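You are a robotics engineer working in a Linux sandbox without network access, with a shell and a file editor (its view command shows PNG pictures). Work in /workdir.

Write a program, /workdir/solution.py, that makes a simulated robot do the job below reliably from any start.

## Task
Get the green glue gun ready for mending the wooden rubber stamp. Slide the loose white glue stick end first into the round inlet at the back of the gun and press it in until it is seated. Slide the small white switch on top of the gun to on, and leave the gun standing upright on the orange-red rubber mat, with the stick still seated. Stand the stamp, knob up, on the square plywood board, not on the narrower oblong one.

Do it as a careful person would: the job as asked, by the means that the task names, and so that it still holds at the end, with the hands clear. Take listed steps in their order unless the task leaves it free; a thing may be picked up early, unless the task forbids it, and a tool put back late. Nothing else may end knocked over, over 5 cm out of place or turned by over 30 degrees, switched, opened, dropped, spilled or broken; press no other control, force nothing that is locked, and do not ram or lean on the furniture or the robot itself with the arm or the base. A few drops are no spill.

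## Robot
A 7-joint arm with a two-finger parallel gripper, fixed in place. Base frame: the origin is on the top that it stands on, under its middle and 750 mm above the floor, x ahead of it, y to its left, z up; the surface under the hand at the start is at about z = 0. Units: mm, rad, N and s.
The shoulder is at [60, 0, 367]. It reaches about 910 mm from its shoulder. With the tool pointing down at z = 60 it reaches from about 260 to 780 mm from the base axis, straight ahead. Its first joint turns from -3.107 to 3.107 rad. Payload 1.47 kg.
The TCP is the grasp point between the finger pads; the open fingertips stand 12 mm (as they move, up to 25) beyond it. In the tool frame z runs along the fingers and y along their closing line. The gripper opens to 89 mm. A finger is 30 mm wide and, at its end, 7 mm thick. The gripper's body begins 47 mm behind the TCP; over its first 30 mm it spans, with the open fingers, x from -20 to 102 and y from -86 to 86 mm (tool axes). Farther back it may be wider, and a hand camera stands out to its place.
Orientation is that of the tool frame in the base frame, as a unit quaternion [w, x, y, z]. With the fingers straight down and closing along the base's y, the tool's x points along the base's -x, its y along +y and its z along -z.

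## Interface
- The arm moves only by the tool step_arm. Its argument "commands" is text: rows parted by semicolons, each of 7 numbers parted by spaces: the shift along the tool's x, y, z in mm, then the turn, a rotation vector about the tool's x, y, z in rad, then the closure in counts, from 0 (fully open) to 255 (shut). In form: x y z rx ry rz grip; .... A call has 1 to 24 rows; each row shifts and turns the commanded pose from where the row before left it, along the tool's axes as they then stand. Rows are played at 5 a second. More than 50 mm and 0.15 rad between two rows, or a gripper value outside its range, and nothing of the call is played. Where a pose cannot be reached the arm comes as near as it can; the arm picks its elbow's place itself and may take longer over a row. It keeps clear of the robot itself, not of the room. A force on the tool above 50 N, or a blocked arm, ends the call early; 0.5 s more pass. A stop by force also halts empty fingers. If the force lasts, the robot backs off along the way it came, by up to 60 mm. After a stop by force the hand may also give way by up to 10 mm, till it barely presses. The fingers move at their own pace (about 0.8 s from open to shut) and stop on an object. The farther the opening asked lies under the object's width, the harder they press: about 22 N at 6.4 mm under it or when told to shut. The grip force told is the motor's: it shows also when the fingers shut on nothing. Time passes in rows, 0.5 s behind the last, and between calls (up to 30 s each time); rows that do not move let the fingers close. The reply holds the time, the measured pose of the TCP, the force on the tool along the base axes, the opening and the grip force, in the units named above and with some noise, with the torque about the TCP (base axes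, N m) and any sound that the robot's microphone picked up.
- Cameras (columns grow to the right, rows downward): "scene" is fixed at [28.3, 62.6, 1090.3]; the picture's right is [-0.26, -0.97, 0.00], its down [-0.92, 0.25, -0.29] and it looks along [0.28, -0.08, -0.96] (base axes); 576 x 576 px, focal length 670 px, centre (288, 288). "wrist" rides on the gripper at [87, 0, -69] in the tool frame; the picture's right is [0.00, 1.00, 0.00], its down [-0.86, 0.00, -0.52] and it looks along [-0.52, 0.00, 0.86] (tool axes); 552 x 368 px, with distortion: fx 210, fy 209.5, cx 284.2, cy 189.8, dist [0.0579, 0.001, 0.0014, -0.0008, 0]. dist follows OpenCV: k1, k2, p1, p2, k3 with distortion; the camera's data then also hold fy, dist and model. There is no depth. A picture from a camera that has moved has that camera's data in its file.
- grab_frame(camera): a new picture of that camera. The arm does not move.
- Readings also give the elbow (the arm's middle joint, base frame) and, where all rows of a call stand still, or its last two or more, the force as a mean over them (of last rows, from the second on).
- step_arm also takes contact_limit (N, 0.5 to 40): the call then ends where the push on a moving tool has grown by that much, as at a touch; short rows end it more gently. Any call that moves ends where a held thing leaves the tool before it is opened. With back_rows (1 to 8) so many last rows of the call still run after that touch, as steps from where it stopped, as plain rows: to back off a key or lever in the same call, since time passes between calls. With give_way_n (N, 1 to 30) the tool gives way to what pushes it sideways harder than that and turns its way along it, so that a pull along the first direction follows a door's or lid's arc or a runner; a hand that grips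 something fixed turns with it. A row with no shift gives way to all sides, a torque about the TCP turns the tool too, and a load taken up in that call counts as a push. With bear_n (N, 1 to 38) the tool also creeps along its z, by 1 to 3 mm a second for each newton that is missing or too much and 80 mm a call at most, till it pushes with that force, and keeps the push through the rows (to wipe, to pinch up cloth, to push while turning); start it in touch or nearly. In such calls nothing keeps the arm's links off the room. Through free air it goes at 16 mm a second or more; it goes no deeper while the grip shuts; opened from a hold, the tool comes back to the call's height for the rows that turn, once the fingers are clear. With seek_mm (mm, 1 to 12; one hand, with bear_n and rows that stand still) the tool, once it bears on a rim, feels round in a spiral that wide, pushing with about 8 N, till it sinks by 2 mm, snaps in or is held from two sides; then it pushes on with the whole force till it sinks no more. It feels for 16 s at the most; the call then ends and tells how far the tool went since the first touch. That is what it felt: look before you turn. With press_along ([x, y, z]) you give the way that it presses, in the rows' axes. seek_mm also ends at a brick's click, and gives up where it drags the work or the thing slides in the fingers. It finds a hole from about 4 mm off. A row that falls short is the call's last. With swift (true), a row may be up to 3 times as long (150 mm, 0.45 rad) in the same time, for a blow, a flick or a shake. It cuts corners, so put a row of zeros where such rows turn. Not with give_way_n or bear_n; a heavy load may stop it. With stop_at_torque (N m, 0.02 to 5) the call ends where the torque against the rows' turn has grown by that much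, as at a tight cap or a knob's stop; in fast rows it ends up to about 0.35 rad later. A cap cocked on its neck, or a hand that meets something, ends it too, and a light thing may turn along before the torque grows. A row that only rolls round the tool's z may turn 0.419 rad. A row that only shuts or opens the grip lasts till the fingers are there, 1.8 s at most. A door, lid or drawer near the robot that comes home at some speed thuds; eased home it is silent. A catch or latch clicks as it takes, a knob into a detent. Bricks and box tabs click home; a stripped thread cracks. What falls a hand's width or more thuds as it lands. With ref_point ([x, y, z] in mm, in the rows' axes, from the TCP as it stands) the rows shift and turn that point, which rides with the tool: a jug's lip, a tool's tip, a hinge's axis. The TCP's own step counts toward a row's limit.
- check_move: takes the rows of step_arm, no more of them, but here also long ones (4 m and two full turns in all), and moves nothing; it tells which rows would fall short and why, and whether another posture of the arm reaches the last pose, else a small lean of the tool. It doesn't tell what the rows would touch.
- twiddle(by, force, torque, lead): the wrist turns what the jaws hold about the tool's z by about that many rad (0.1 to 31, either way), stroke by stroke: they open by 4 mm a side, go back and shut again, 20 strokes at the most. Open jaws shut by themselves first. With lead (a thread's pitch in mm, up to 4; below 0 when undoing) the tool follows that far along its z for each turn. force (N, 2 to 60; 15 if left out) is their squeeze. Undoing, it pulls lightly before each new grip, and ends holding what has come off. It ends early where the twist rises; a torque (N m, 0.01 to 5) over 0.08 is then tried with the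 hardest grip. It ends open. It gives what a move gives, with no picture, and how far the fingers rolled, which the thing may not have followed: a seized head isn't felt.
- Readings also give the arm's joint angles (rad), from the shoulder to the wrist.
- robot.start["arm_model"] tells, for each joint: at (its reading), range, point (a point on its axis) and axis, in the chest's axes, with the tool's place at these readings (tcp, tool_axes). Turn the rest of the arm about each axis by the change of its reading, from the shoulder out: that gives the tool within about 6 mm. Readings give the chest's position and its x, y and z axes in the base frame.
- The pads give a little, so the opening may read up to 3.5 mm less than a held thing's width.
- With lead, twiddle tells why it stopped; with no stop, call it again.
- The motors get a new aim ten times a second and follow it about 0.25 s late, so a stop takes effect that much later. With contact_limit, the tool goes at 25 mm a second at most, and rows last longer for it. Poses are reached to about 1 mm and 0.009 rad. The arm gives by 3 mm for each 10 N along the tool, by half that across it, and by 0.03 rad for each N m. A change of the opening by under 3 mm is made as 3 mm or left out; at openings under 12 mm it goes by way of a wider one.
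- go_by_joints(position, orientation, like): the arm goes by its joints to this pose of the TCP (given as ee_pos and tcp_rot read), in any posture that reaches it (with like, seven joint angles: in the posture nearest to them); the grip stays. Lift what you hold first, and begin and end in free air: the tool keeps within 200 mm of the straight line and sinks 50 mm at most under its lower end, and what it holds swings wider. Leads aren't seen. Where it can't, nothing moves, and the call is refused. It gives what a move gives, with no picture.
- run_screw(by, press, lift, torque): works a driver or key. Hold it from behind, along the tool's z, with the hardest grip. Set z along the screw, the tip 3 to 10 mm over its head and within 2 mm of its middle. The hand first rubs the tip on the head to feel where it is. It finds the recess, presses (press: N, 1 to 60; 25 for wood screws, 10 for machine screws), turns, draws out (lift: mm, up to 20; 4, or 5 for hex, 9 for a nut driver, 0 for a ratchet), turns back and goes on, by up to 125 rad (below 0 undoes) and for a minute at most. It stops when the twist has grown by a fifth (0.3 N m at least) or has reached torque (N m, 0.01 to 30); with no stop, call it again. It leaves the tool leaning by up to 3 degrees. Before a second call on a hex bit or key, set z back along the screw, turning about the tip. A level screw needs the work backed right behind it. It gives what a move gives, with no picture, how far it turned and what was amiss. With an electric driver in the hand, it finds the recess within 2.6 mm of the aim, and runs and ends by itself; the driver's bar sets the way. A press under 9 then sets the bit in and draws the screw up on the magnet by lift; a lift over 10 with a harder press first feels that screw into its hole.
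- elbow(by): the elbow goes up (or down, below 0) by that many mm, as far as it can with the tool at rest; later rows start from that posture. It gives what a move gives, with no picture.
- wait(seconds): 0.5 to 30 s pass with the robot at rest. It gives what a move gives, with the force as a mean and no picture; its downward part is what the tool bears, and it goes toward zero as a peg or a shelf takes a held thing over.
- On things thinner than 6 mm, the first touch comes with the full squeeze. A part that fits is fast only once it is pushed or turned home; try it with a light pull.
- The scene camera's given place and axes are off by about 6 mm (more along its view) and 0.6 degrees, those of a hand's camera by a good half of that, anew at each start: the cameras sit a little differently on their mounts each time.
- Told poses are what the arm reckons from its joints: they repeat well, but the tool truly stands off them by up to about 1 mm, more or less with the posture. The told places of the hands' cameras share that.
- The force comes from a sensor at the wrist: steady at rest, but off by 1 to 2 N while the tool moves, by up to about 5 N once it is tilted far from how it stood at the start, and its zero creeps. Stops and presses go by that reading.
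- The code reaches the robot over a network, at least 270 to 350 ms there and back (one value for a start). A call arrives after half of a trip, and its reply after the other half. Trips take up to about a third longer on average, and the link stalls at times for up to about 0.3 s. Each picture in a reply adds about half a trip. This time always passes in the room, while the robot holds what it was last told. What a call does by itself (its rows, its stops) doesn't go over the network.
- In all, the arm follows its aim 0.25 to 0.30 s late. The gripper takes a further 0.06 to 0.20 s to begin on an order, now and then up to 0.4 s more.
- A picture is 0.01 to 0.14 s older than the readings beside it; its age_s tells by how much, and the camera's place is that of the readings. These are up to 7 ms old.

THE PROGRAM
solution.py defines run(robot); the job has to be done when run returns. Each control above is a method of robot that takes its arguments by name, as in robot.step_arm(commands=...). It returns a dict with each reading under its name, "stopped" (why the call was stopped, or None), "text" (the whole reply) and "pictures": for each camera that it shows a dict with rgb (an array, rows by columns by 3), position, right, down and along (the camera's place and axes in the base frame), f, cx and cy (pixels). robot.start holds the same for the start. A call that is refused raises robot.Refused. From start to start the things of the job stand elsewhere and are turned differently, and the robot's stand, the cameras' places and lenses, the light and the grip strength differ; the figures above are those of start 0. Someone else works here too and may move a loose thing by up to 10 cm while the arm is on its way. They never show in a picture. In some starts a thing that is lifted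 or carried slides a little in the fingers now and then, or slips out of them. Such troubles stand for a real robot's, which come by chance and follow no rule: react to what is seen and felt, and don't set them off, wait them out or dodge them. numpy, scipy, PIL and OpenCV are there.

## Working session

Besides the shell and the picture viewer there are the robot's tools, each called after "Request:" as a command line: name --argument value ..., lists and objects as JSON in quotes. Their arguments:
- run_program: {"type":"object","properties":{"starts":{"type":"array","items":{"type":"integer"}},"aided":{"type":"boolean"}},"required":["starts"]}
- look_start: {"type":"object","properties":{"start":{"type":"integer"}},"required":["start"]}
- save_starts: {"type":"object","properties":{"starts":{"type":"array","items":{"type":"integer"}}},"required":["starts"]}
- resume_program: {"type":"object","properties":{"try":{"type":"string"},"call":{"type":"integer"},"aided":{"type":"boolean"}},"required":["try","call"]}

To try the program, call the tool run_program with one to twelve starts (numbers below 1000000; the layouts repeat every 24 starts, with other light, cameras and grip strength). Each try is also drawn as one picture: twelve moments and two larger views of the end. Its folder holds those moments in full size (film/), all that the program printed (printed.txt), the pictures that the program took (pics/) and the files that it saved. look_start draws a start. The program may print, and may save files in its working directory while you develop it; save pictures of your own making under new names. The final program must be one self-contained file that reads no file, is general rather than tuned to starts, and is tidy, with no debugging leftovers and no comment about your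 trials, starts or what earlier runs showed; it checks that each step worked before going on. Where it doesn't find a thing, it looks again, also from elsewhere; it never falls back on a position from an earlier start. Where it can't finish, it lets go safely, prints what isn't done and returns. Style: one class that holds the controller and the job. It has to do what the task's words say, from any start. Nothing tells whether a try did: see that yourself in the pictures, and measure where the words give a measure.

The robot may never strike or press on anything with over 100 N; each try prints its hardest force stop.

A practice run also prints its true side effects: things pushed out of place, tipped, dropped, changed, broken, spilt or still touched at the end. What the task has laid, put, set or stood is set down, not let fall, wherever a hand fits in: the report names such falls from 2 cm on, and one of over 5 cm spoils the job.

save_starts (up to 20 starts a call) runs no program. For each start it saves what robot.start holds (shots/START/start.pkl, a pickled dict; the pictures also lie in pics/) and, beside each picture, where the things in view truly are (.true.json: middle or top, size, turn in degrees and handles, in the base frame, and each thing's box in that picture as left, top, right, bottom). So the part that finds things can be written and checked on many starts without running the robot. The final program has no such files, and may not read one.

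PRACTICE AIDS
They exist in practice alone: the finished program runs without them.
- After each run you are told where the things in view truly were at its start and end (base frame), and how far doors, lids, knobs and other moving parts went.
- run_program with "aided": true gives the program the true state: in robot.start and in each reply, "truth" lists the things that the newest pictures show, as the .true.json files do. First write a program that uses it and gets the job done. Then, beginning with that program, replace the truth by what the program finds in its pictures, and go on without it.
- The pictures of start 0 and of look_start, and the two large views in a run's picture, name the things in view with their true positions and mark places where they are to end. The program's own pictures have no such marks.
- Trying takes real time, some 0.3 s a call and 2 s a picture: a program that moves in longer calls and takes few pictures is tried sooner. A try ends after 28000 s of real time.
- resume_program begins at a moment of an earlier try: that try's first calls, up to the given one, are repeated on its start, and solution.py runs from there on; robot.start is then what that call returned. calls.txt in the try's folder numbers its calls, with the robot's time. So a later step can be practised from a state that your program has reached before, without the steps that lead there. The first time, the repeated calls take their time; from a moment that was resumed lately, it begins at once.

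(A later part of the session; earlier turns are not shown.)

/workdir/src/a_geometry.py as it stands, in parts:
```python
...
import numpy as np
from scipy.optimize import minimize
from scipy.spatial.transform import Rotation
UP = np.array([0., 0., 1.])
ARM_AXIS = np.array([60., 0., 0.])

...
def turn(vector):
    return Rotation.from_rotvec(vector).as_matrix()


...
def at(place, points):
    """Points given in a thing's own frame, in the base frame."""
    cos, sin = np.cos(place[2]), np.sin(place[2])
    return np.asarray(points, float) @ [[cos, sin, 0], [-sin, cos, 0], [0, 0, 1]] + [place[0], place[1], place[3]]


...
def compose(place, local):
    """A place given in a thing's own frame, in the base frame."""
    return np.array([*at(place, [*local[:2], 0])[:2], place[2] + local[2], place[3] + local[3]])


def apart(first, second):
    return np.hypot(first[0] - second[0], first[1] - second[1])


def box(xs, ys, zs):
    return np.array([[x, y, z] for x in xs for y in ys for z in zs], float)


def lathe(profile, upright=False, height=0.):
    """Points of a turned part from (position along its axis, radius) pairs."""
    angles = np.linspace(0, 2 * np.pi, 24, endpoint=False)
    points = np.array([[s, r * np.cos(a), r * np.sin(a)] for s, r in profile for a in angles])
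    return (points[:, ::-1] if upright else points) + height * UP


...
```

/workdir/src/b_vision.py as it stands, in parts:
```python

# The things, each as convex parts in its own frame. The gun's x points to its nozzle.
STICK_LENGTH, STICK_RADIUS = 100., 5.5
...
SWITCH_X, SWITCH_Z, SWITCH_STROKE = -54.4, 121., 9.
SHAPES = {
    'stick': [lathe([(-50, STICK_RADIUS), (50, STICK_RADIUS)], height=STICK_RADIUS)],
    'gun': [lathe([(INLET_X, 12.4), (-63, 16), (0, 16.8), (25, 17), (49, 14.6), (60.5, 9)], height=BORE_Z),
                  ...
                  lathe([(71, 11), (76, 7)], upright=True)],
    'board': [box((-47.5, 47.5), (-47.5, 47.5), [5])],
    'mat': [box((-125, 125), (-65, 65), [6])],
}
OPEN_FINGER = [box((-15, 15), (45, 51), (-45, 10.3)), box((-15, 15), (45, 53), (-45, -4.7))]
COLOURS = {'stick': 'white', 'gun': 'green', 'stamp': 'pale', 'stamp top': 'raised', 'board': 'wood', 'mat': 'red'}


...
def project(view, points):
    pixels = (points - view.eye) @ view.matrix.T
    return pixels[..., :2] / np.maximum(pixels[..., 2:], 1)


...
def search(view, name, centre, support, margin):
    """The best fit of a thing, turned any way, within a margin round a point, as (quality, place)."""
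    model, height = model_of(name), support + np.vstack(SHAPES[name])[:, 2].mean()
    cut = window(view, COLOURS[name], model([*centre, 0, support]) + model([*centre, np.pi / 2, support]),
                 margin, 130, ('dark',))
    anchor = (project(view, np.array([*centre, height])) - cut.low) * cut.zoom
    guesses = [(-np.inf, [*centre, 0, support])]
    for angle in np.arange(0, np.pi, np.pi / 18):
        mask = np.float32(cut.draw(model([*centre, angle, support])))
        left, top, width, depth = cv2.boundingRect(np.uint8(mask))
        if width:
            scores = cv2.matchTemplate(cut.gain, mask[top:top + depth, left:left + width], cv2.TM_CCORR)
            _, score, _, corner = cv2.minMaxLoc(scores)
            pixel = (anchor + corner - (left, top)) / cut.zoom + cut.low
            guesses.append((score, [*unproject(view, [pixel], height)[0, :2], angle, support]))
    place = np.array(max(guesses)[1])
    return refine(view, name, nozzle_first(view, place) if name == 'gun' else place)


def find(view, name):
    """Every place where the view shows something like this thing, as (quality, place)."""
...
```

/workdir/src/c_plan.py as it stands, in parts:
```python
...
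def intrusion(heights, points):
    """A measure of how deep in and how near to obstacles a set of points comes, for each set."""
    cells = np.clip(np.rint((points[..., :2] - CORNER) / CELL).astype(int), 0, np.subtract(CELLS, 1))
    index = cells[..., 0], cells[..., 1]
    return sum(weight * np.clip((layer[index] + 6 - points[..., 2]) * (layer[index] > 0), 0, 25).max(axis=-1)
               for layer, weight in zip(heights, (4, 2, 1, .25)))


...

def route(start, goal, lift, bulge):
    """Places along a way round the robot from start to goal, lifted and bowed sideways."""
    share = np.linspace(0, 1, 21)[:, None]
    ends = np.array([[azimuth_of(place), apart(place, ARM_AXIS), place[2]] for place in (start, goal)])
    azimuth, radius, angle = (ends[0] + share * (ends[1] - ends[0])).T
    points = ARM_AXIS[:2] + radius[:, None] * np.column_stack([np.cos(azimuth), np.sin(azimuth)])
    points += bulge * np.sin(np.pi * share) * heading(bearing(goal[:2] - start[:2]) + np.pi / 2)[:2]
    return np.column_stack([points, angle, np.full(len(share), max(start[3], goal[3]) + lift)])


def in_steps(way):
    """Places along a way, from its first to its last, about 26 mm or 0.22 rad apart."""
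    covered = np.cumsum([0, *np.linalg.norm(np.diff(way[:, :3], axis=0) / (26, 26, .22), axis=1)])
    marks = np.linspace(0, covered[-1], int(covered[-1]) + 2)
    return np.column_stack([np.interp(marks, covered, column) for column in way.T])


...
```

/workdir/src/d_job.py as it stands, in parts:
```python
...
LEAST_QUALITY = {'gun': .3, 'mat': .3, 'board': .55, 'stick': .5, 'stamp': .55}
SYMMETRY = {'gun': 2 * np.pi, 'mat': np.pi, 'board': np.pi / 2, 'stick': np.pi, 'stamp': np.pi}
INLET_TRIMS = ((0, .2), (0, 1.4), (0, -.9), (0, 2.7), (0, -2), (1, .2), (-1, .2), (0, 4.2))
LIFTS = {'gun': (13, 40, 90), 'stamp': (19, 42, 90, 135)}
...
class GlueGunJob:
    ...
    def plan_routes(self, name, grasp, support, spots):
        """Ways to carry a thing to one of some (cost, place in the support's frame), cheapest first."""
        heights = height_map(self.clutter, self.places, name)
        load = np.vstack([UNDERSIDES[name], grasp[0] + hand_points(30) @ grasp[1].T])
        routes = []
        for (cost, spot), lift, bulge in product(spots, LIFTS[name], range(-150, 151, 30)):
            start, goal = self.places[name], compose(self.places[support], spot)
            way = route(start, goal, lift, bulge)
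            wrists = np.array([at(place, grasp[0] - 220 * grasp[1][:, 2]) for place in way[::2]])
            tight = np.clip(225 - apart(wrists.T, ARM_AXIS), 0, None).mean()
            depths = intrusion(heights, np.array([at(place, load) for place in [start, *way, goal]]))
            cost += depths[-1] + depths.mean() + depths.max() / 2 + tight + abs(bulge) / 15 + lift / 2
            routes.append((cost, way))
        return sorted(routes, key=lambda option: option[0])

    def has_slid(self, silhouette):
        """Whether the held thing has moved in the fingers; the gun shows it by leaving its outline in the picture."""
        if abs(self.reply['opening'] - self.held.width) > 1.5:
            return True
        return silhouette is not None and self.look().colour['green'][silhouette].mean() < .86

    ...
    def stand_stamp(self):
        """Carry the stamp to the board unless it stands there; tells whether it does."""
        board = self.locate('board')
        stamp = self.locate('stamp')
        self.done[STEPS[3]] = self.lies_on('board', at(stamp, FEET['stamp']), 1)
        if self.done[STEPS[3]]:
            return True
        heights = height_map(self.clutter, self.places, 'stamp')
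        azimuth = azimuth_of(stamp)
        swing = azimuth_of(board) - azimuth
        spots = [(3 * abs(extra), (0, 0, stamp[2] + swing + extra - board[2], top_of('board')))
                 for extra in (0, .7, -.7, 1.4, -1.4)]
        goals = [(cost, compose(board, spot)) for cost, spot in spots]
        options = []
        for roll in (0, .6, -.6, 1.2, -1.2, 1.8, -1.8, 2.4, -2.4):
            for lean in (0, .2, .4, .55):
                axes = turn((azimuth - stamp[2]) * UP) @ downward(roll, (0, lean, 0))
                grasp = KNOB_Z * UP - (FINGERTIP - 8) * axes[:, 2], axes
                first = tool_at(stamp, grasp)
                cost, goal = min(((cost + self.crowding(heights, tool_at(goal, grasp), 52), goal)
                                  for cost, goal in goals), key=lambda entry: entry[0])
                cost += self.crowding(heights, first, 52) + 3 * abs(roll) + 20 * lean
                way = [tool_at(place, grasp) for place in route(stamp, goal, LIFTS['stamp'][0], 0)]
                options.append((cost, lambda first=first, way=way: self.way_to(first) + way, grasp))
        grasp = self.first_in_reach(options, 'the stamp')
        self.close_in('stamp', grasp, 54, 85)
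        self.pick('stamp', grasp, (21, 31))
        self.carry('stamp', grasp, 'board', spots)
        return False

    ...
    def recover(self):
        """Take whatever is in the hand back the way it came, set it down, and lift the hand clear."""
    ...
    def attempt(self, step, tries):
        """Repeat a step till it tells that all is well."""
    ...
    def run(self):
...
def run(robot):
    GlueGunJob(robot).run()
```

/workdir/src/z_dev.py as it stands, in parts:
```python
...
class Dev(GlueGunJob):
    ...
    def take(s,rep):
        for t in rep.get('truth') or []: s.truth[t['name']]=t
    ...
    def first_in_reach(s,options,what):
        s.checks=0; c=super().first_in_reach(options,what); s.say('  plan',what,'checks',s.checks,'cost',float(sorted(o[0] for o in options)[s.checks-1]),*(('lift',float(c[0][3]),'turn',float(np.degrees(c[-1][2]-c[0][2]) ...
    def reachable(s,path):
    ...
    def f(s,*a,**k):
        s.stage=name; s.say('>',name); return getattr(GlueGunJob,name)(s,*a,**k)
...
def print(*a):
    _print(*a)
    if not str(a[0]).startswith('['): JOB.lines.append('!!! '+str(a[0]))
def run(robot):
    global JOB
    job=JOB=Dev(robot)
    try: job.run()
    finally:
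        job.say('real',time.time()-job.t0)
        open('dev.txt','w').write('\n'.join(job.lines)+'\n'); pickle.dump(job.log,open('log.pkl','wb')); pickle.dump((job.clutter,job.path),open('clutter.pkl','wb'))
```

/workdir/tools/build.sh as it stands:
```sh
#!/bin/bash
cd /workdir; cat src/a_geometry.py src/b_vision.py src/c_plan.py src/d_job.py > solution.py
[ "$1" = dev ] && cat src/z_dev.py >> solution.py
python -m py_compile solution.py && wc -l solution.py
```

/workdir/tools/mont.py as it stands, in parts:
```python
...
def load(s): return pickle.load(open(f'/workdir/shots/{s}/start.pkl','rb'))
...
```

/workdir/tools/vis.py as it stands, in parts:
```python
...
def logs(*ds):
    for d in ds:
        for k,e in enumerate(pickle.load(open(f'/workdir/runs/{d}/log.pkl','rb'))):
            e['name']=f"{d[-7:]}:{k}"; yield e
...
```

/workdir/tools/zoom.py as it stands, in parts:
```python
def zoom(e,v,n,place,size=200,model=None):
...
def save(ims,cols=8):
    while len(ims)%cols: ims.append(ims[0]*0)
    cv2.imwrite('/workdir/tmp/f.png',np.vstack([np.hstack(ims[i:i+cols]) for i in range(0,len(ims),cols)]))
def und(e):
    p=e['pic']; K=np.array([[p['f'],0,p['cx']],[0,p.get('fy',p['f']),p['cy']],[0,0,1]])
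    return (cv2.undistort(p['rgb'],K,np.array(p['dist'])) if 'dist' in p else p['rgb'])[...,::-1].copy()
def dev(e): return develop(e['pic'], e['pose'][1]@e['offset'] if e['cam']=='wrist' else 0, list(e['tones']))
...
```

View /workdir/tmp/f.png

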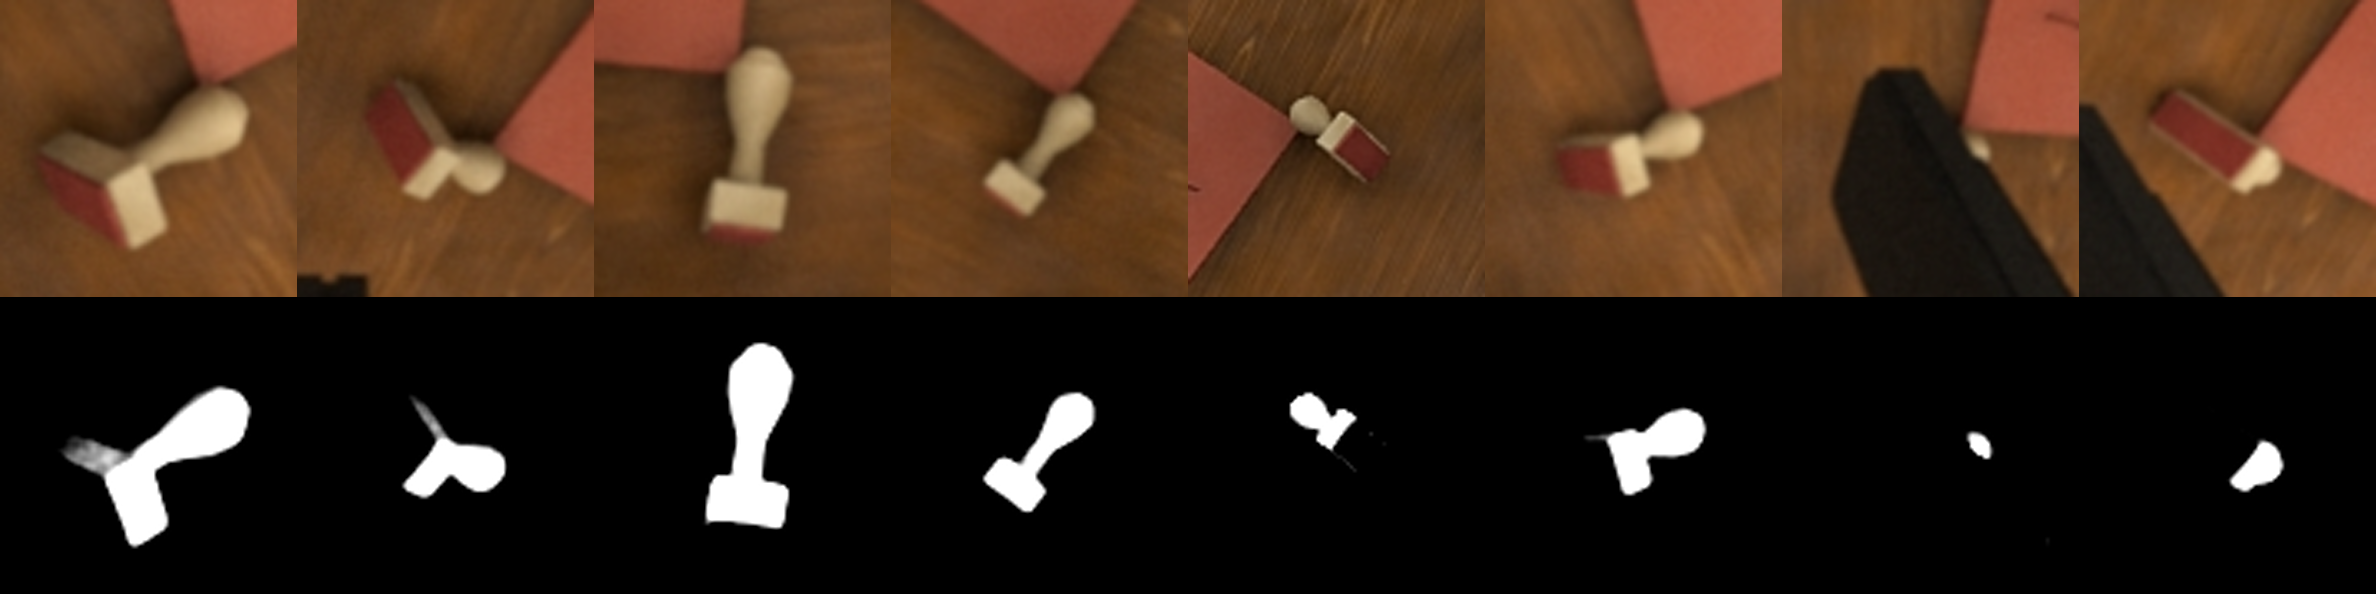

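```bash
cd /workdir && python3 - <<'E'
import re
p='src/d_job.py'; s=open(p).read()
old=s[s.index("        routes = []\n        for (cost, spot), lift, bulge"):s.index("    def has_slid")]
new='''        routes = []
        for (cost, spot), lift, bulge in product(spots, LIFTS[name], range(-150, 151, 30)):
            start, goal = self.places[name], compose(self.places[support], spot)
            low, high = (route(start, goal, height, bulge) for height in (LIFTS[name][0], lift))
            way = dipped(high, low, heights, load)
            wrists = np.array([at(place, grasp[0] - 220 * grasp[1][:, 2]) for place in way[::2]])
            tight = np.clip(225 - apart(wrists.T, ARM_AXIS), 0, None).mean()
            depths = depths_along([start, *way, goal], heights, load)
            cost += depths[-1] + depths.mean() + depths.max() / 2 + tight + abs(bulge) / 15
            routes.append((cost + lift / 3 + way[:, 3].mean() / 4, way))
        return sorted(routes, key=lambda option: option[0])

'''
s=s.replace(old,new); open(p,'w').write(s)
p='src/c_plan.py'; s=open(p).read()
s=s.replace('''def in_steps(way):
    """Places along a way, from its first to its last, about 26 mm or 0.22 rad apart."""
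    covered = np.cumsum([0, *np.linalg.norm(np.diff(way[:, :3], axis=0) / (26, 26, .22), axis=1)])
''','''def depths_along(way, heights, load):
    return intrusion(heights, np.array([at(place, load) for place in way]))


def dipped(high, low, heights, load):
    """A way that keeps to the low one, and rises to the high one only round what is in the way."""
    blocked = depths_along(low, heights, load) > depths_along(high, heights, load) + 10
    return np.where(np.convolve(blocked, np.ones(3), 'same')[:, None] > 0, high, low)


def in_steps(way):
    """Places along a way, from its first to its last, about 26 mm or 0.22 rad apart."""
    covered = np.cumsum([0, *np.linalg.norm(np.diff(way, axis=0) / (26, 26, .22, 26), axis=1)])
''')
open(p,'w').write(s)
p='src/z_dev.py'; s=open(p).read()
s=s.replace("'lift',float(c[0][3])","'lift',float(c[:,3].max()),float(c[:,3].mean())")
s=s.replace("""    try: job.run()
""","""    try: RESUME(job) if robot.start['time']>0 else job.run()
""")
s+='''def RESUME(job):
    import os
    L=pickle.load(open('/workdir/tmp/resume.pkl','rb'))
    for k,v in L.items(): setattr(job,k,v)
    job.grip=int(np.clip(255*(1-job.reply['opening']/88.8),0,255))
    job.attempt(job.stand_stamp,4); job.recover()
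'''
open(p,'w').write(s)
E
cat > tools/mkresume.py <<'E'
exec(open("/workdir/tools/vis.py").read())
d,k=sys.argv[1],int(sys.argv[2]); e=list(logs(d))[k]; c,_=pickle.load(open(f'/workdir/runs/{d}/clutter.pkl','rb'))
pickle.dump(dict(offset=e['offset'],places=e['places'],clutter=c,tones={'wrist':list(e['tones']),'scene':[]}),open('/workdir/tmp/resume.pkl','wb'))
E
python3 tools/mkresume.py 028_start36 38; tools/build.sh dev; awk '$2>196 && $2<222' runs/028_start36/calls.txt | tr '\n' ';'
```

```text
1193 solution.py
144 196.6 s step_arm;145 199.4 s step_arm;146 199.7 s grab_frame;147 200.2 s check_move;148 205.7 s step_arm;149 205.9 s grab_frame;150 206.5 s check_move;151 207.9 s step_arm;152 208.2 s check_move;153 210.8 s step_arm;154 211.1 s grab_frame;155 212.3 s step_arm;156 213.6 s step_arm;157 216.2 s step_arm;158 217.5 s step_arm;159 218.7 s step_arm;160 220.1 s step_arm;161 220.5 s check_move;
```

Request:
resume_program --try "028_start36" --call 148 --aided true

```text
start 36: the program ran to its end; ended at 311 s after 73 calls; force stops 0; side effects: none; picture: runs/029_start36/film.png
truly, at the start (base frame, mm): hot melt stick middle [270.0, -120.0, 5.0], turned -90.0 degrees; glue gun inlet top [436.0, -181.0, 95.0], turned 44.0 degrees; glue gun switch middle [463.0, -157.0, 117.0], slid to 0.0 (shut 0.0, open 9.0); rubber stamp middle [158.0, -224.0, 38.0], turned -131.0 degrees; plywood coaster blank middle [165.0, 330.0, 3.0], turned 106.0 degrees; glue gun middle [422.0, -194.0, 56.0], turned -138.0 degrees; iron rest top [390.0, -378.0, 6.0], turned -99.0 degrees
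truly, at the end (base frame, mm): hot melt stick middle [460.0, -390.0, 100.0], turned -98.0 degrees; glue gun inlet top [410.0, -382.0, 101.0], turned -39.0 degrees; glue gun switch middle [437.0, -387.0, 123.0], slid to 9.0 (shut 0.0, open 9.0); rubber stamp middle [160.0, 333.0, 43.0], turned 10.0 degrees; plywood coaster blank middle [165.0, 330.0, 3.0], turned 106.0 degrees; glue gun middle [391.0, -380.0, 62.0], turned 171.0 degrees; iron rest top [390.0, -378.0, 6.0], turned -99.0 degrees; glue pump middle [356.0, 330.0, 166.0], slid to -0.0 (shut 0.0, open 13.0); flat paste brush middle [274.0, 200.0, 87.0], turned 90.0 degrees; glue pump bottle middle [370.0, 330.0, 67.0], turned -90.0 degrees; plywood offcut middle [150.0, 215.0, 2.0], turned 176.0 degrees; brush pot middle [300.0, 200.0, 40.0], turned 90.0 degrees; sponge middle [150.0, 530.0, 16.0]; scrap bowl middle [-50.0, 250.0, 26.0], turned 90.0 degrees; rinsing jar middle [0.0, 550.0, 48.0], turned 90.0 degrees; ink pad middle [350.0, 475.0, 6.0], turned 90.0 degrees
truly, parts that move: glue gun switch slides from 0 (shut) to 9 (open) mm: 0 at the start, 0 to 9 on the way, 9 at the end; dryer switch slides from 0 (shut) to 9 (open) mm: 0 at the start, 0 to 0 on the way, 0 at the end; glue pump slides from 0 (shut) to 13 (open) mm: -0 at the start, -0 to -0 on the way, -0 at the end; ink pad lid turns from 0 (shut) to 180 (open) degrees: 180 at the start, 180 to 180 on the way, 180 at the end; shavings drawer slides from 0 (shut) to 50 (open) mm: 0 at the start, 0 to 0 on the way, 0 at the end
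```

```bash
cd /workdir && cut -c1-200 runs/029_start36/dev.txt; cat tools/path.py; python3 tools/path.py 029_start36 stamp | cut -c1-150 | head -24
```

```text
[206] > stand_stamp
[212]   see #0 board True q=1.00 shift 0.1 err [ 2.7 -0.7 -0.1]
[218]   see #1 stamp True q=0.88 shift 1.0 err [ 1.8  1.8 -0. ]
[218]   plan the stamp checks 1 cost 1.8
[223]   see #2 stamp True q=0.93 shift 1.9 err [ 2.8  0.2 -0.1]
[231]   picked stamp 27.7 [ 156.6 -226.7   79.2] polar [-0.6  0.  -0. ] j [-0.7  0.  -0.5  3.   0.1  0.1  0.5]
[231]   plan the way to the board checks 1 cost 56.5 lift 95.0 64.6 turn 139.1 from [ 156.3 -226.2] mid [447.1  13. ] to [165.  332.8]
[294]   inhand #3 stamp [-6.5 -0.6 35. ] tilt 5 op 27.3
[294]   see #3 board True q=0.82 shift 2.1 err [ 0.6 -0.7 -0.4]
[303] > stand_stamp
[305]   see #4 board True q=1.00 shift 2.0 err [ 2.6 -0.6 -0.2]
[307]   see #5 stamp True q=0.64 shift 5.8 err [0.  2.1 0.3]
[307] > recover
[307]   unwind [ 0.7 -0.1  0.6  2.5  0.1  0.8 -0.1]
[311] real 130.5
import sys,pickle,numpy as np
c,P=pickle.load(open(f'runs/{sys.argv[1]}/clutter.pkl','rb'))
for k,(st,t,pose,F,T,op,j,h) in enumerate(P):
    if (float(sys.argv[2])<=t<=float(sys.argv[3])) if len(sys.argv)>3 else sys.argv[2] in [p[-1] for p in P[max(k-1,0):k+2]]: print(f'{t:.1f}',st,np.round(pose[0],1),'yaw',round(np.degrees(np.arctan2(pose[1][1,0],pose[1][0,0]))),'F',F,'T(tool)',np.round(np.array(T)@pose[1],2),op,h)
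231.1 stand_stamp [ 156.6 -226.7   79.2] yaw -101 F [-0.3, -0.3, 0.2] T(tool) [-0.03 -0.04 -0.01] 27.7 None
233.0 stand_stamp [ 156.3 -225.7  102.5] yaw -101 F [-0.2, -0.5, -0.3] T(tool) [ 0.01 -0.08 -0.  ] 27.7 stamp
234.4 stand_stamp [ 181.  -221.5  102.6] yaw -97 F [-0.8, 0.0, -0.4] T(tool) [ 0.11 -0.01 -0.  ] 27.7 stamp
235.9 stand_stamp [ 204.8 -216.4  103.2] yaw -93 F [-0.6, -0.1, -0.5] T(tool) [ 0.08 -0.01  0.01] 27.7 stamp
237.3 stand_stamp [ 228.4 -208.6  102.8] yaw -89 F [-0.2, 0.0, -0.1] T(tool) [ 0.02 -0.01  0.01] 27.7 stamp
238.8 stand_stamp [ 251.8 -201.   103.5] yaw -86 F [-0.5, 0.0, -0.1] T(tool) [0.06 0.01 0.  ] 27.7 stamp
241.0 stand_stamp [ 273.4 -192.3  102.7] yaw -82 F [0.0, -0.3, -0.1] T(tool) [ 0.02 -0.06  0.01] 27.7 stamp
242.4 stand_stamp [ 296.5 -180.7  102.8] yaw -77 F [-0.1, -0.5, -0.1] T(tool) [ 0.04 -0.07 -0.01] 27.7 stamp
243.9 stand_stamp [ 317.7 -169.9  102.6] yaw -73 F [-0.4, -0.3, -0.5] T(tool) [ 0.08 -0.02  0.  ] 27.7 stamp
245.3 stand_stamp [ 337.9 -156.   102.9] yaw -70 F [-0.5, -0.4, -0.4] T(tool) [ 0.09 -0.03 -0.01] 27.7 stamp
246.8 stand_stamp [ 356.5 -143.3  108.5] yaw -66 F [-0.4, -0.2, -0.1] T(tool) [0.08 0.   0.  ] 27.7 stamp
248.2 stand_stamp [ 365.2 -134.8  130.8] yaw -63 F [-0.2, 0.0, -0.2] T(tool) [0.03 0.03 0.  ] 27.7 stamp
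249.7 stand_stamp [ 374.5 -126.2  153.3] yaw -61 F [-0.3, -0.3, -0.4] T(tool) [ 0.06 -0.01  0.01] 27.7 stamp
251.1 stand_stamp [ 384.1 -117.6  173.5] yaw -59 F [0.0, -0.1, 0.0] T(tool) [ 0.01 -0.01  0.01] 27.7 stamp
252.5 stand_stamp [399.7 -98.4 174. ] yaw -55 F [-0.5, 0.0, -0.3] T(tool) [ 0.04  0.04 -0.  ] 27.7 stamp
254.0 stand_stamp [414.  -79.4 173.5] yaw -50 F [-0.1, -0.2, -0.4] T(tool) [0.04 0.   0.  ] 27.7 stamp
255.4 stand_stamp [426.1 -58.  174. ] yaw -46 F [-0.4, -0.4, -0.3] T(tool) [ 0.08 -0.    0.01] 27.7 stamp
256.9 stand_stamp [435.5 -35.8 174.2] yaw -41 F [-0.4, 0.1, -0.1] T(tool) [ 0.05  0.07 -0.01] 27.7 stamp
258.3 stand_stamp [442.4 -12.8 174.1] yaw -36 F [-0.7, -0.6, -0.4] T(tool) [0.15 0.04 0.  ] 27.7 stamp
259.8 stand_stamp [446.5  10.7 174.3] yaw -32 F [-0.4, 0.0, -0.3] T(tool) [0.03 0.05 0.  ] 27.3 stamp
261.2 stand_stamp [446.8  35.1 174.1] yaw -27 F [-0.5, -0.4, -0.4] T(tool) [0.08 0.04 0.  ] 27.3 stamp
262.6 stand_stamp [446.7  55.1 165.5] yaw -24 F [-0.4, -0.3, -0.1] T(tool) [ 0.06  0.04 -0.  ] 27.3 stamp
264.1 stand_stamp [443.6  66.  142.8] yaw -21 F [-0.2, 0.0, 0.0] T(tool) [0.01 0.03 0.01] 27.3 stamp
265.5 stand_stamp [442.1  77.4 120.2] yaw -19 F [-0.3, -0.1, -0.3] T(tool) [0.03 0.05 0.01] 27.3 stamp
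```

```bash
cd /workdir && cat > tmp/a.py <<'E'
exec(open("/workdir/tools/vis.py").read()); exec(open('/workdir/tools/zoom.py').read())
L=list(logs('021_start0')); ims=[]
for k in (54,55,56,57,59):
    e=L[k]; v=dev(e); p=project(v,np.array([465,208,15.]))
    u=und(e); x,y=p.astype(int); 
    def c(im):
        im=cv2.copyMakeBorder(im,80,80,80,80,0); return cv2.resize(im[y+10:y+150,x+10:x+150],None,fx=1.7,fy=1.7,interpolation=cv2.INTER_CUBIC)
    g=lambda n:c(cv2.cvtColor(np.uint8(v.colour[n]*255),cv2.COLOR_GRAY2BGR))
    ims.append(np.vstack([c(u),g('raised'),g('red')]))
cv2.imwrite('tmp/f.png',np.hstack(ims))
E
python3 tmp/a.py
```

```text
(no output)
```

View /workdir/tmp/f.png

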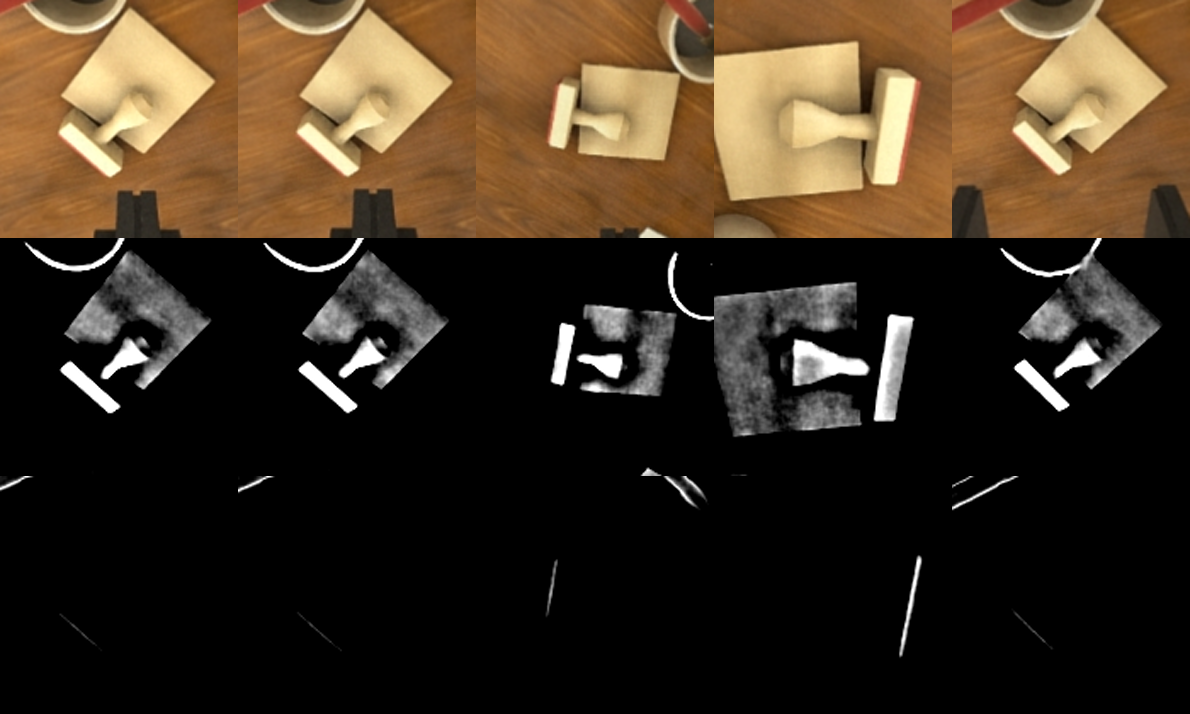

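```bash
cd /workdir && cp -r src tmp/src_before_fallen && python3 - <<'E'
p='src/a_geometry.py'; s=open(p).read()
s+='''

def toppled(points, spin, tilt, height):
    """Points of the upright stamp, spun about its axis and tilted till its middle is at this height."""
    return (points - 38 * UP) @ (turn([0, tilt, 0]) @ turn(spin * UP)).T + height * UP
''' if False else ''
s=s.replace('''# The things, each as convex''','''def toppled(points, spin, tilt, height):
    """Points of the upright stamp, spun about its axis and tilted towards x, with its middle at this height."""
    return (points - 38 * UP) @ (turn([0, tilt, 0]) @ turn(spin * UP)).T + height * UP


# The things, each as convex''')
s=s.replace('''SHAPES = {
''','''FALLS = {'stamp on its side': (np.pi / 2, 1.58, 15), 'stamp on its end': (0, 1.88, 25)}
LIT_HANDLE = [lathe([(27, 4), (42, 5.5)], upright=True), lathe([(42, 5.5), (60, 11), (66, 11)], upright=True)]
SHAPES = {
''')
s=s.replace('''    'board': [box((-47.5''','''    'stamp on its side': [box((-32, 32), [-15], (2, 20)), *LIT_HANDLE],
    'stamp on its end': [box([-32], (-15, 15), (2, 20)), *LIT_HANDLE],
    'board': [box((-47.5''')
s=s.replace('''OPEN_FINGER = ''','''SHAPES |= {name: [toppled(part, *fall) for part in SHAPES[name]] for name, fall in FALLS.items()}
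OPEN_FINGER = ''')
s=s.replace("""COLOURS = {'stick': 'white', 'gun': 'green', 'stamp': 'pale', 'stamp top': 'raised', 'board': 'wood', 'mat': 'red'}
""","""COLOURS = {'stick': 'white', 'gun': 'green', 'stamp': 'pale', 'board': 'wood', 'mat': 'red'}
COLOURS |= dict.fromkeys(['stamp top', *FALLS], 'raised')
SYMMETRY = dict.fromkeys(SHAPES, np.pi) | dict.fromkeys(['gun', *FALLS], 2 * np.pi) | {'board': np.pi / 2}
""")
open(p,'w').write(s)
p='src/b_vision.py'; s=open(p).read()
s=s.replace("np.arange(0, np.pi, np.pi / 18)","np.arange(0, np.pi * (1 + (name in FALLS)), np.pi / 18)")
open(p,'w').write(s)
p='src/d_job.py'; s=open(p).read()
s=s.replace("SYMMETRY = {'gun': 2 * np.pi, 'mat': np.pi, 'board': np.pi / 2, 'stick': np.pi, 'stamp': np.pi}\n","")
open(p,'w').write(s)
E
cat > tmp/a.py <<'E'
exec(open("/workdir/tools/vis.py").read()); exec(open('/workdir/tools/zoom.py').read())
import time
ims=[]
for d,ks,c in (('021_start0',(54,55,56,57,59),(459,212)),('028_start36',(41,42,43,44,46),(275,-265))):
  L=list(logs(d))
  for k in ks:
    e=L[k]; v=dev(e); t=time.time()
    R=sorted([(q,n,p) for n in FALLS for q,p in find(v,n)],key=lambda r:-r[0])
    up=max([q for q,p in find(v,'stamp') if apart(p,c)<60]+[0])
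    print(d,k,f'up {up:.2f}',[(round(q,2),n[13:],round(apart(p,c)),round(np.degrees(p[2]))) for q,n,p in R[:4]],f'{time.time()-t:.1f}s')
    q,n,p=max([r for r in R if apart(r[2],c)<50],key=lambda r:r[0],default=R[0])
    ims.append(zoom(e,v,n,p,150)[150:300])
save(ims,5)
E
python3 tmp/a.py | sed 's/np.float64//g'
```

```text
Traceback (most recent call last):
  File "/workdir/tmp/a.py", line 8, in <module>
    R=sorted([(q,n,p) for n in FALLS for q,p in find(v,n)],key=lambda r:-r[0])
                               ^^^^^
NameError: name 'FALLS' is not defined. Did you mean: 'CELLS'?
```

View /workdir/tmp/f.png

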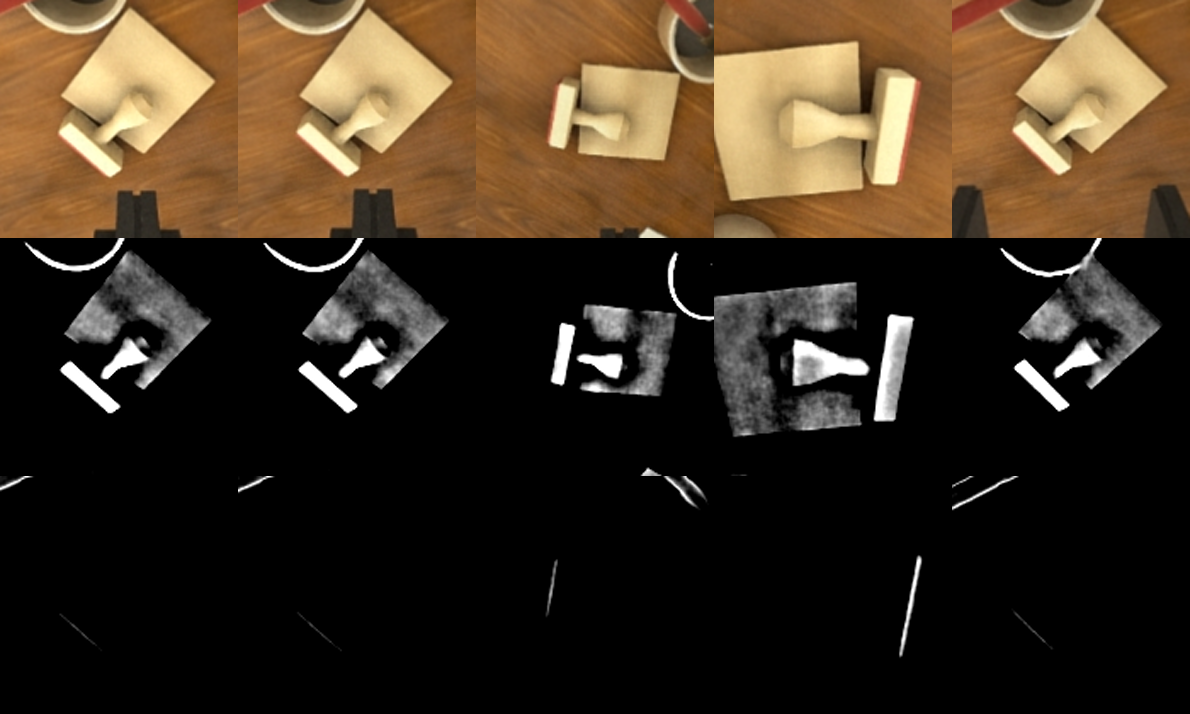

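```bash
cd /workdir && python3 - <<'E'
p='src/b_vision.py'; s=open(p).read()
def rep(a,b):
    global s
    assert s.count(a)==1,(a,s.count(a)); s=s.replace(a,b)
g=open('src/a_geometry.py').read()
if 'def toppled' not in g:
    g=g.rstrip('\n')+'''


def toppled(points, spin, tilt, height):
    """Points of the upright stamp, spun about its axis and tilted towards x, with its middle at this height."""
    return (points - 38 * UP) @ (turn([0, tilt, 0]) @ turn(spin * UP)).T + height * UP
'''
    open('src/a_geometry.py','w').write(g)
rep('''SHAPES = {
''','''FALLS = {'stamp on its side': (np.pi / 2, 1.58, 15), 'stamp on its end': (0, 1.88, 25)}
LIT_HANDLE = [lathe([(27, 4), (42, 5.5)], upright=True), lathe([(42, 5.5), (60, 11), (66, 11)], upright=True)]
SHAPES = {
''')
rep('''    'board': [box((-47.5''','''    'stamp on its side': [box((-32, 32), [15], (2, 20)), *LIT_HANDLE],
    'stamp on its end': [box([-32], (-15, 15), (2, 20)), *LIT_HANDLE],
    'board': [box((-47.5''')
rep('''OPEN_FINGER = ''','''SHAPES |= {name: [toppled(part, *fall) for part in SHAPES[name]] for name, fall in FALLS.items()}
OPEN_FINGER = ''')
rep("""COLOURS = {'stick': 'white', 'gun': 'green', 'stamp': 'pale', 'stamp top': 'raised', 'board': 'wood', 'mat': 'red'}
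""","""COLOURS = {'stick': 'white', 'gun': 'green', 'stamp': 'pale', 'board': 'wood', 'mat': 'red'}
COLOURS |= dict.fromkeys(['stamp top', *FALLS], 'raised')
SYMMETRY = dict.fromkeys(SHAPES, np.pi) | dict.fromkeys(['gun', *FALLS], 2 * np.pi) | {'board': np.pi / 2}
""")
open(p,'w').write(s)
E
tail -8 src/a_geometry.py; head -5 src/b_vision.py; python3 - <<'E'
exec(open("/workdir/tools/vis.py").read())
for n in FALLS: print(SHAPES[n][0].round(0).tolist())
E
python3 tmp/a.py | sed 's/np.float64//g'
```

```text
def slab(outline, half_width):
    return np.array([[x, y, z] for x, z in outline for y in (-half_width, half_width)], float)


def toppled(points, spin, tilt, height):
    """Points of the upright stamp, spun about its axis and tilted towards x, with its middle at this height."""
    return (points - 38 * UP) @ (turn([0, tilt, 0]) @ turn(spin * UP)).T + height * UP


# The things, each as convex parts in its own frame. The gun's x points to its nozzle.
STICK_LENGTH, STICK_RADIUS = 100., 5.5
INLET_X, BORE_DEPTH, BORE_Z = -75., 56., 95.
[[-36.0, -32.0, 30.0], [-18.0, -32.0, 30.0], [-36.0, 32.0, 30.0], [-18.0, 32.0, 30.0]]
[[-25.0, -15.0, 66.0], [-7.0, -15.0, 61.0], [-25.0, 15.0, 66.0], [-7.0, 15.0, 61.0]]
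021_start0 54 up 0.00 [(0.42, 'side', 3, 334), (0.4, 'side', 3, 334), (0.37, 'end', 2, 331), (0.36, 'end', 2, 332)] 1.2s
021_start0 55 up 0.00 [(0.39, 'side', 3, 334), (0.39, 'side', 3, 334), (0.36, 'end', 2, 331), (0.35, 'end', 2, 331)] 1.1s
021_start0 56 up 0.00 [(0.45, 'side', 529, 30), (0.41, 'side', 4, 334), (0.4, 'side', 5, 335), (0.32, 'end', 5, 332)] 1.0s
021_start0 57 up 0.00 [(0.37, 'end', 377, 67), (0.36, 'end', 377, 70), (0.36, 'end', 2, 339), (0.36, 'end', 2, 340)] 0.6s
021_start0 59 up 0.00 [(0.43, 'side', 4, 333), (0.42, 'side', 4, 334), (0.4, 'end', 1, 328), (0.37, 'end', 1, 327)] 1.0s
028_start36 41 up 0.03 [(0.49, 'end', 358, 221), (0.48, 'side', 395, 231), (0.46, 'end', 563, 91), (0.39, 'side', 661, 337)] 1.1s
028_start36 42 up 0.00 [(0.46, 'side', 356, 333), (0.44, 'end', 897, 332), (0.37, 'side', 430, 27), (0.34, 'side', 910, 335)] 0.8s
028_start36 43 up 0.17 [(0.43, 'end', 415, 42), (0.4, 'end', 412, 213), (0.39, 'side', 391, 270), (0.39, 'side', 810, 203)] 0.9s
028_start36 44 up 0.07 [(0.34, 'side', 401, 130), (0.3, 'side', 260, 0), (0.25, 'side', 756, 160), (0.22, 'end', 260, 105)] 0.9s
028_start36 46 up 0.00 [(0.46, 'side', 398, 239), (0.42, 'end', 386, 175), (0.35, 'end', 359, 69), (0.29, 'side', 362, 263)] 0.6s
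```

View /workdir/tmp/f.png

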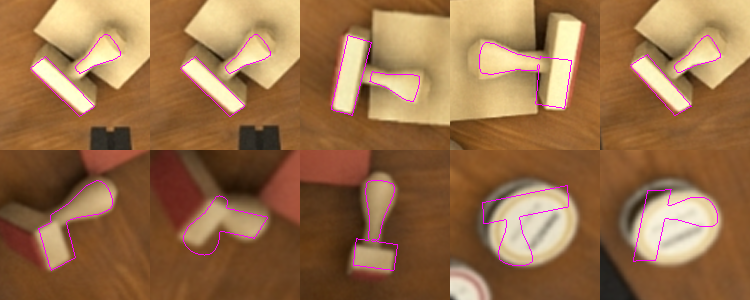

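```bash
cd /workdir && python3 - <<'E'
p='src/d_job.py'; s=open(p).read()
def rep(a,b):
    global s
    assert s.count(a)==1,(a,s.count(a)); s=s.replace(a,b)
rep('''            low, high = (route(start, goal, height, bulge) for height in (LIFTS[name][0], lift))
            way = dipped(high, low, heights, load)
''','''            way = lifted(route(start, goal, bulge), [low for low in LIFTS[name] if low <= lift], heights, load)
''')
rep("route(stamp, goal, LIFTS['stamp'][0], 0)]","route(stamp, goal, 0) + LIFTS['stamp'][0] * RISE]")
open(p,'w').write(s)
p='src/c_plan.py'; s=open(p).read()
a=s.index("def dipped"); b=s.index("def in_steps")
s=s[:a]+'''def lifted(way, lifts, heights, load):
    """A way raised by the least of some lifts that keeps a load as clear, place by place, as the last one does."""
    depths = np.array([depths_along(way + lift * RISE, heights, load) for lift in lifts])
    needed = np.take(lifts, np.argmax(depths < depths[-1] + 10, axis=0))
    return way + np.outer(maximum_filter1d(needed, 3), RISE)


'''+s[b:]
rep('''def route(start, goal, lift, bulge):
    """Places along a way round the robot from start to goal, lifted and bowed sideways."""''','''def route(start, goal, bulge):
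    """Places along a level way round the robot from start to goal, bowed sideways."""''')
rep("max(start[3], goal[3]) + lift)","max(start[3], goal[3]))")
open(p,'w').write(s)
p='src/a_geometry.py'; s=open(p).read()
rep("from scipy.optimize","from scipy.ndimage import maximum_filter1d\nfrom scipy.optimize")
rep("ARM_AXIS = ","RISE = np.array([0., 0., 0., 1.])   # upwards, for a place\nARM_AXIS = ")
open(p,'w').write(s)
E
tools/build.sh dev; cat tools/st.sh
```

```text
1206 solution.py
#!/bin/bash
for d in "$@"; do echo "== $d: $(grep -o 'enter ([^)]*) [A-Za-z]*' $d/dev.txt | cut -c7- | tr '\n' ';')"; grep -E 'state length|> [a-z]*_switch|> press|> move|> insert|!!! S' $d/dev.txt | uniq | sed -E 's/^\[[0-9]+\] //; s/state length/L/; s/tilt 0//; s/ true /\//g; s/switch /s/; s/Setback: //' | uniq | tr '\n' '|' | cut -c1-900; echo; done
```

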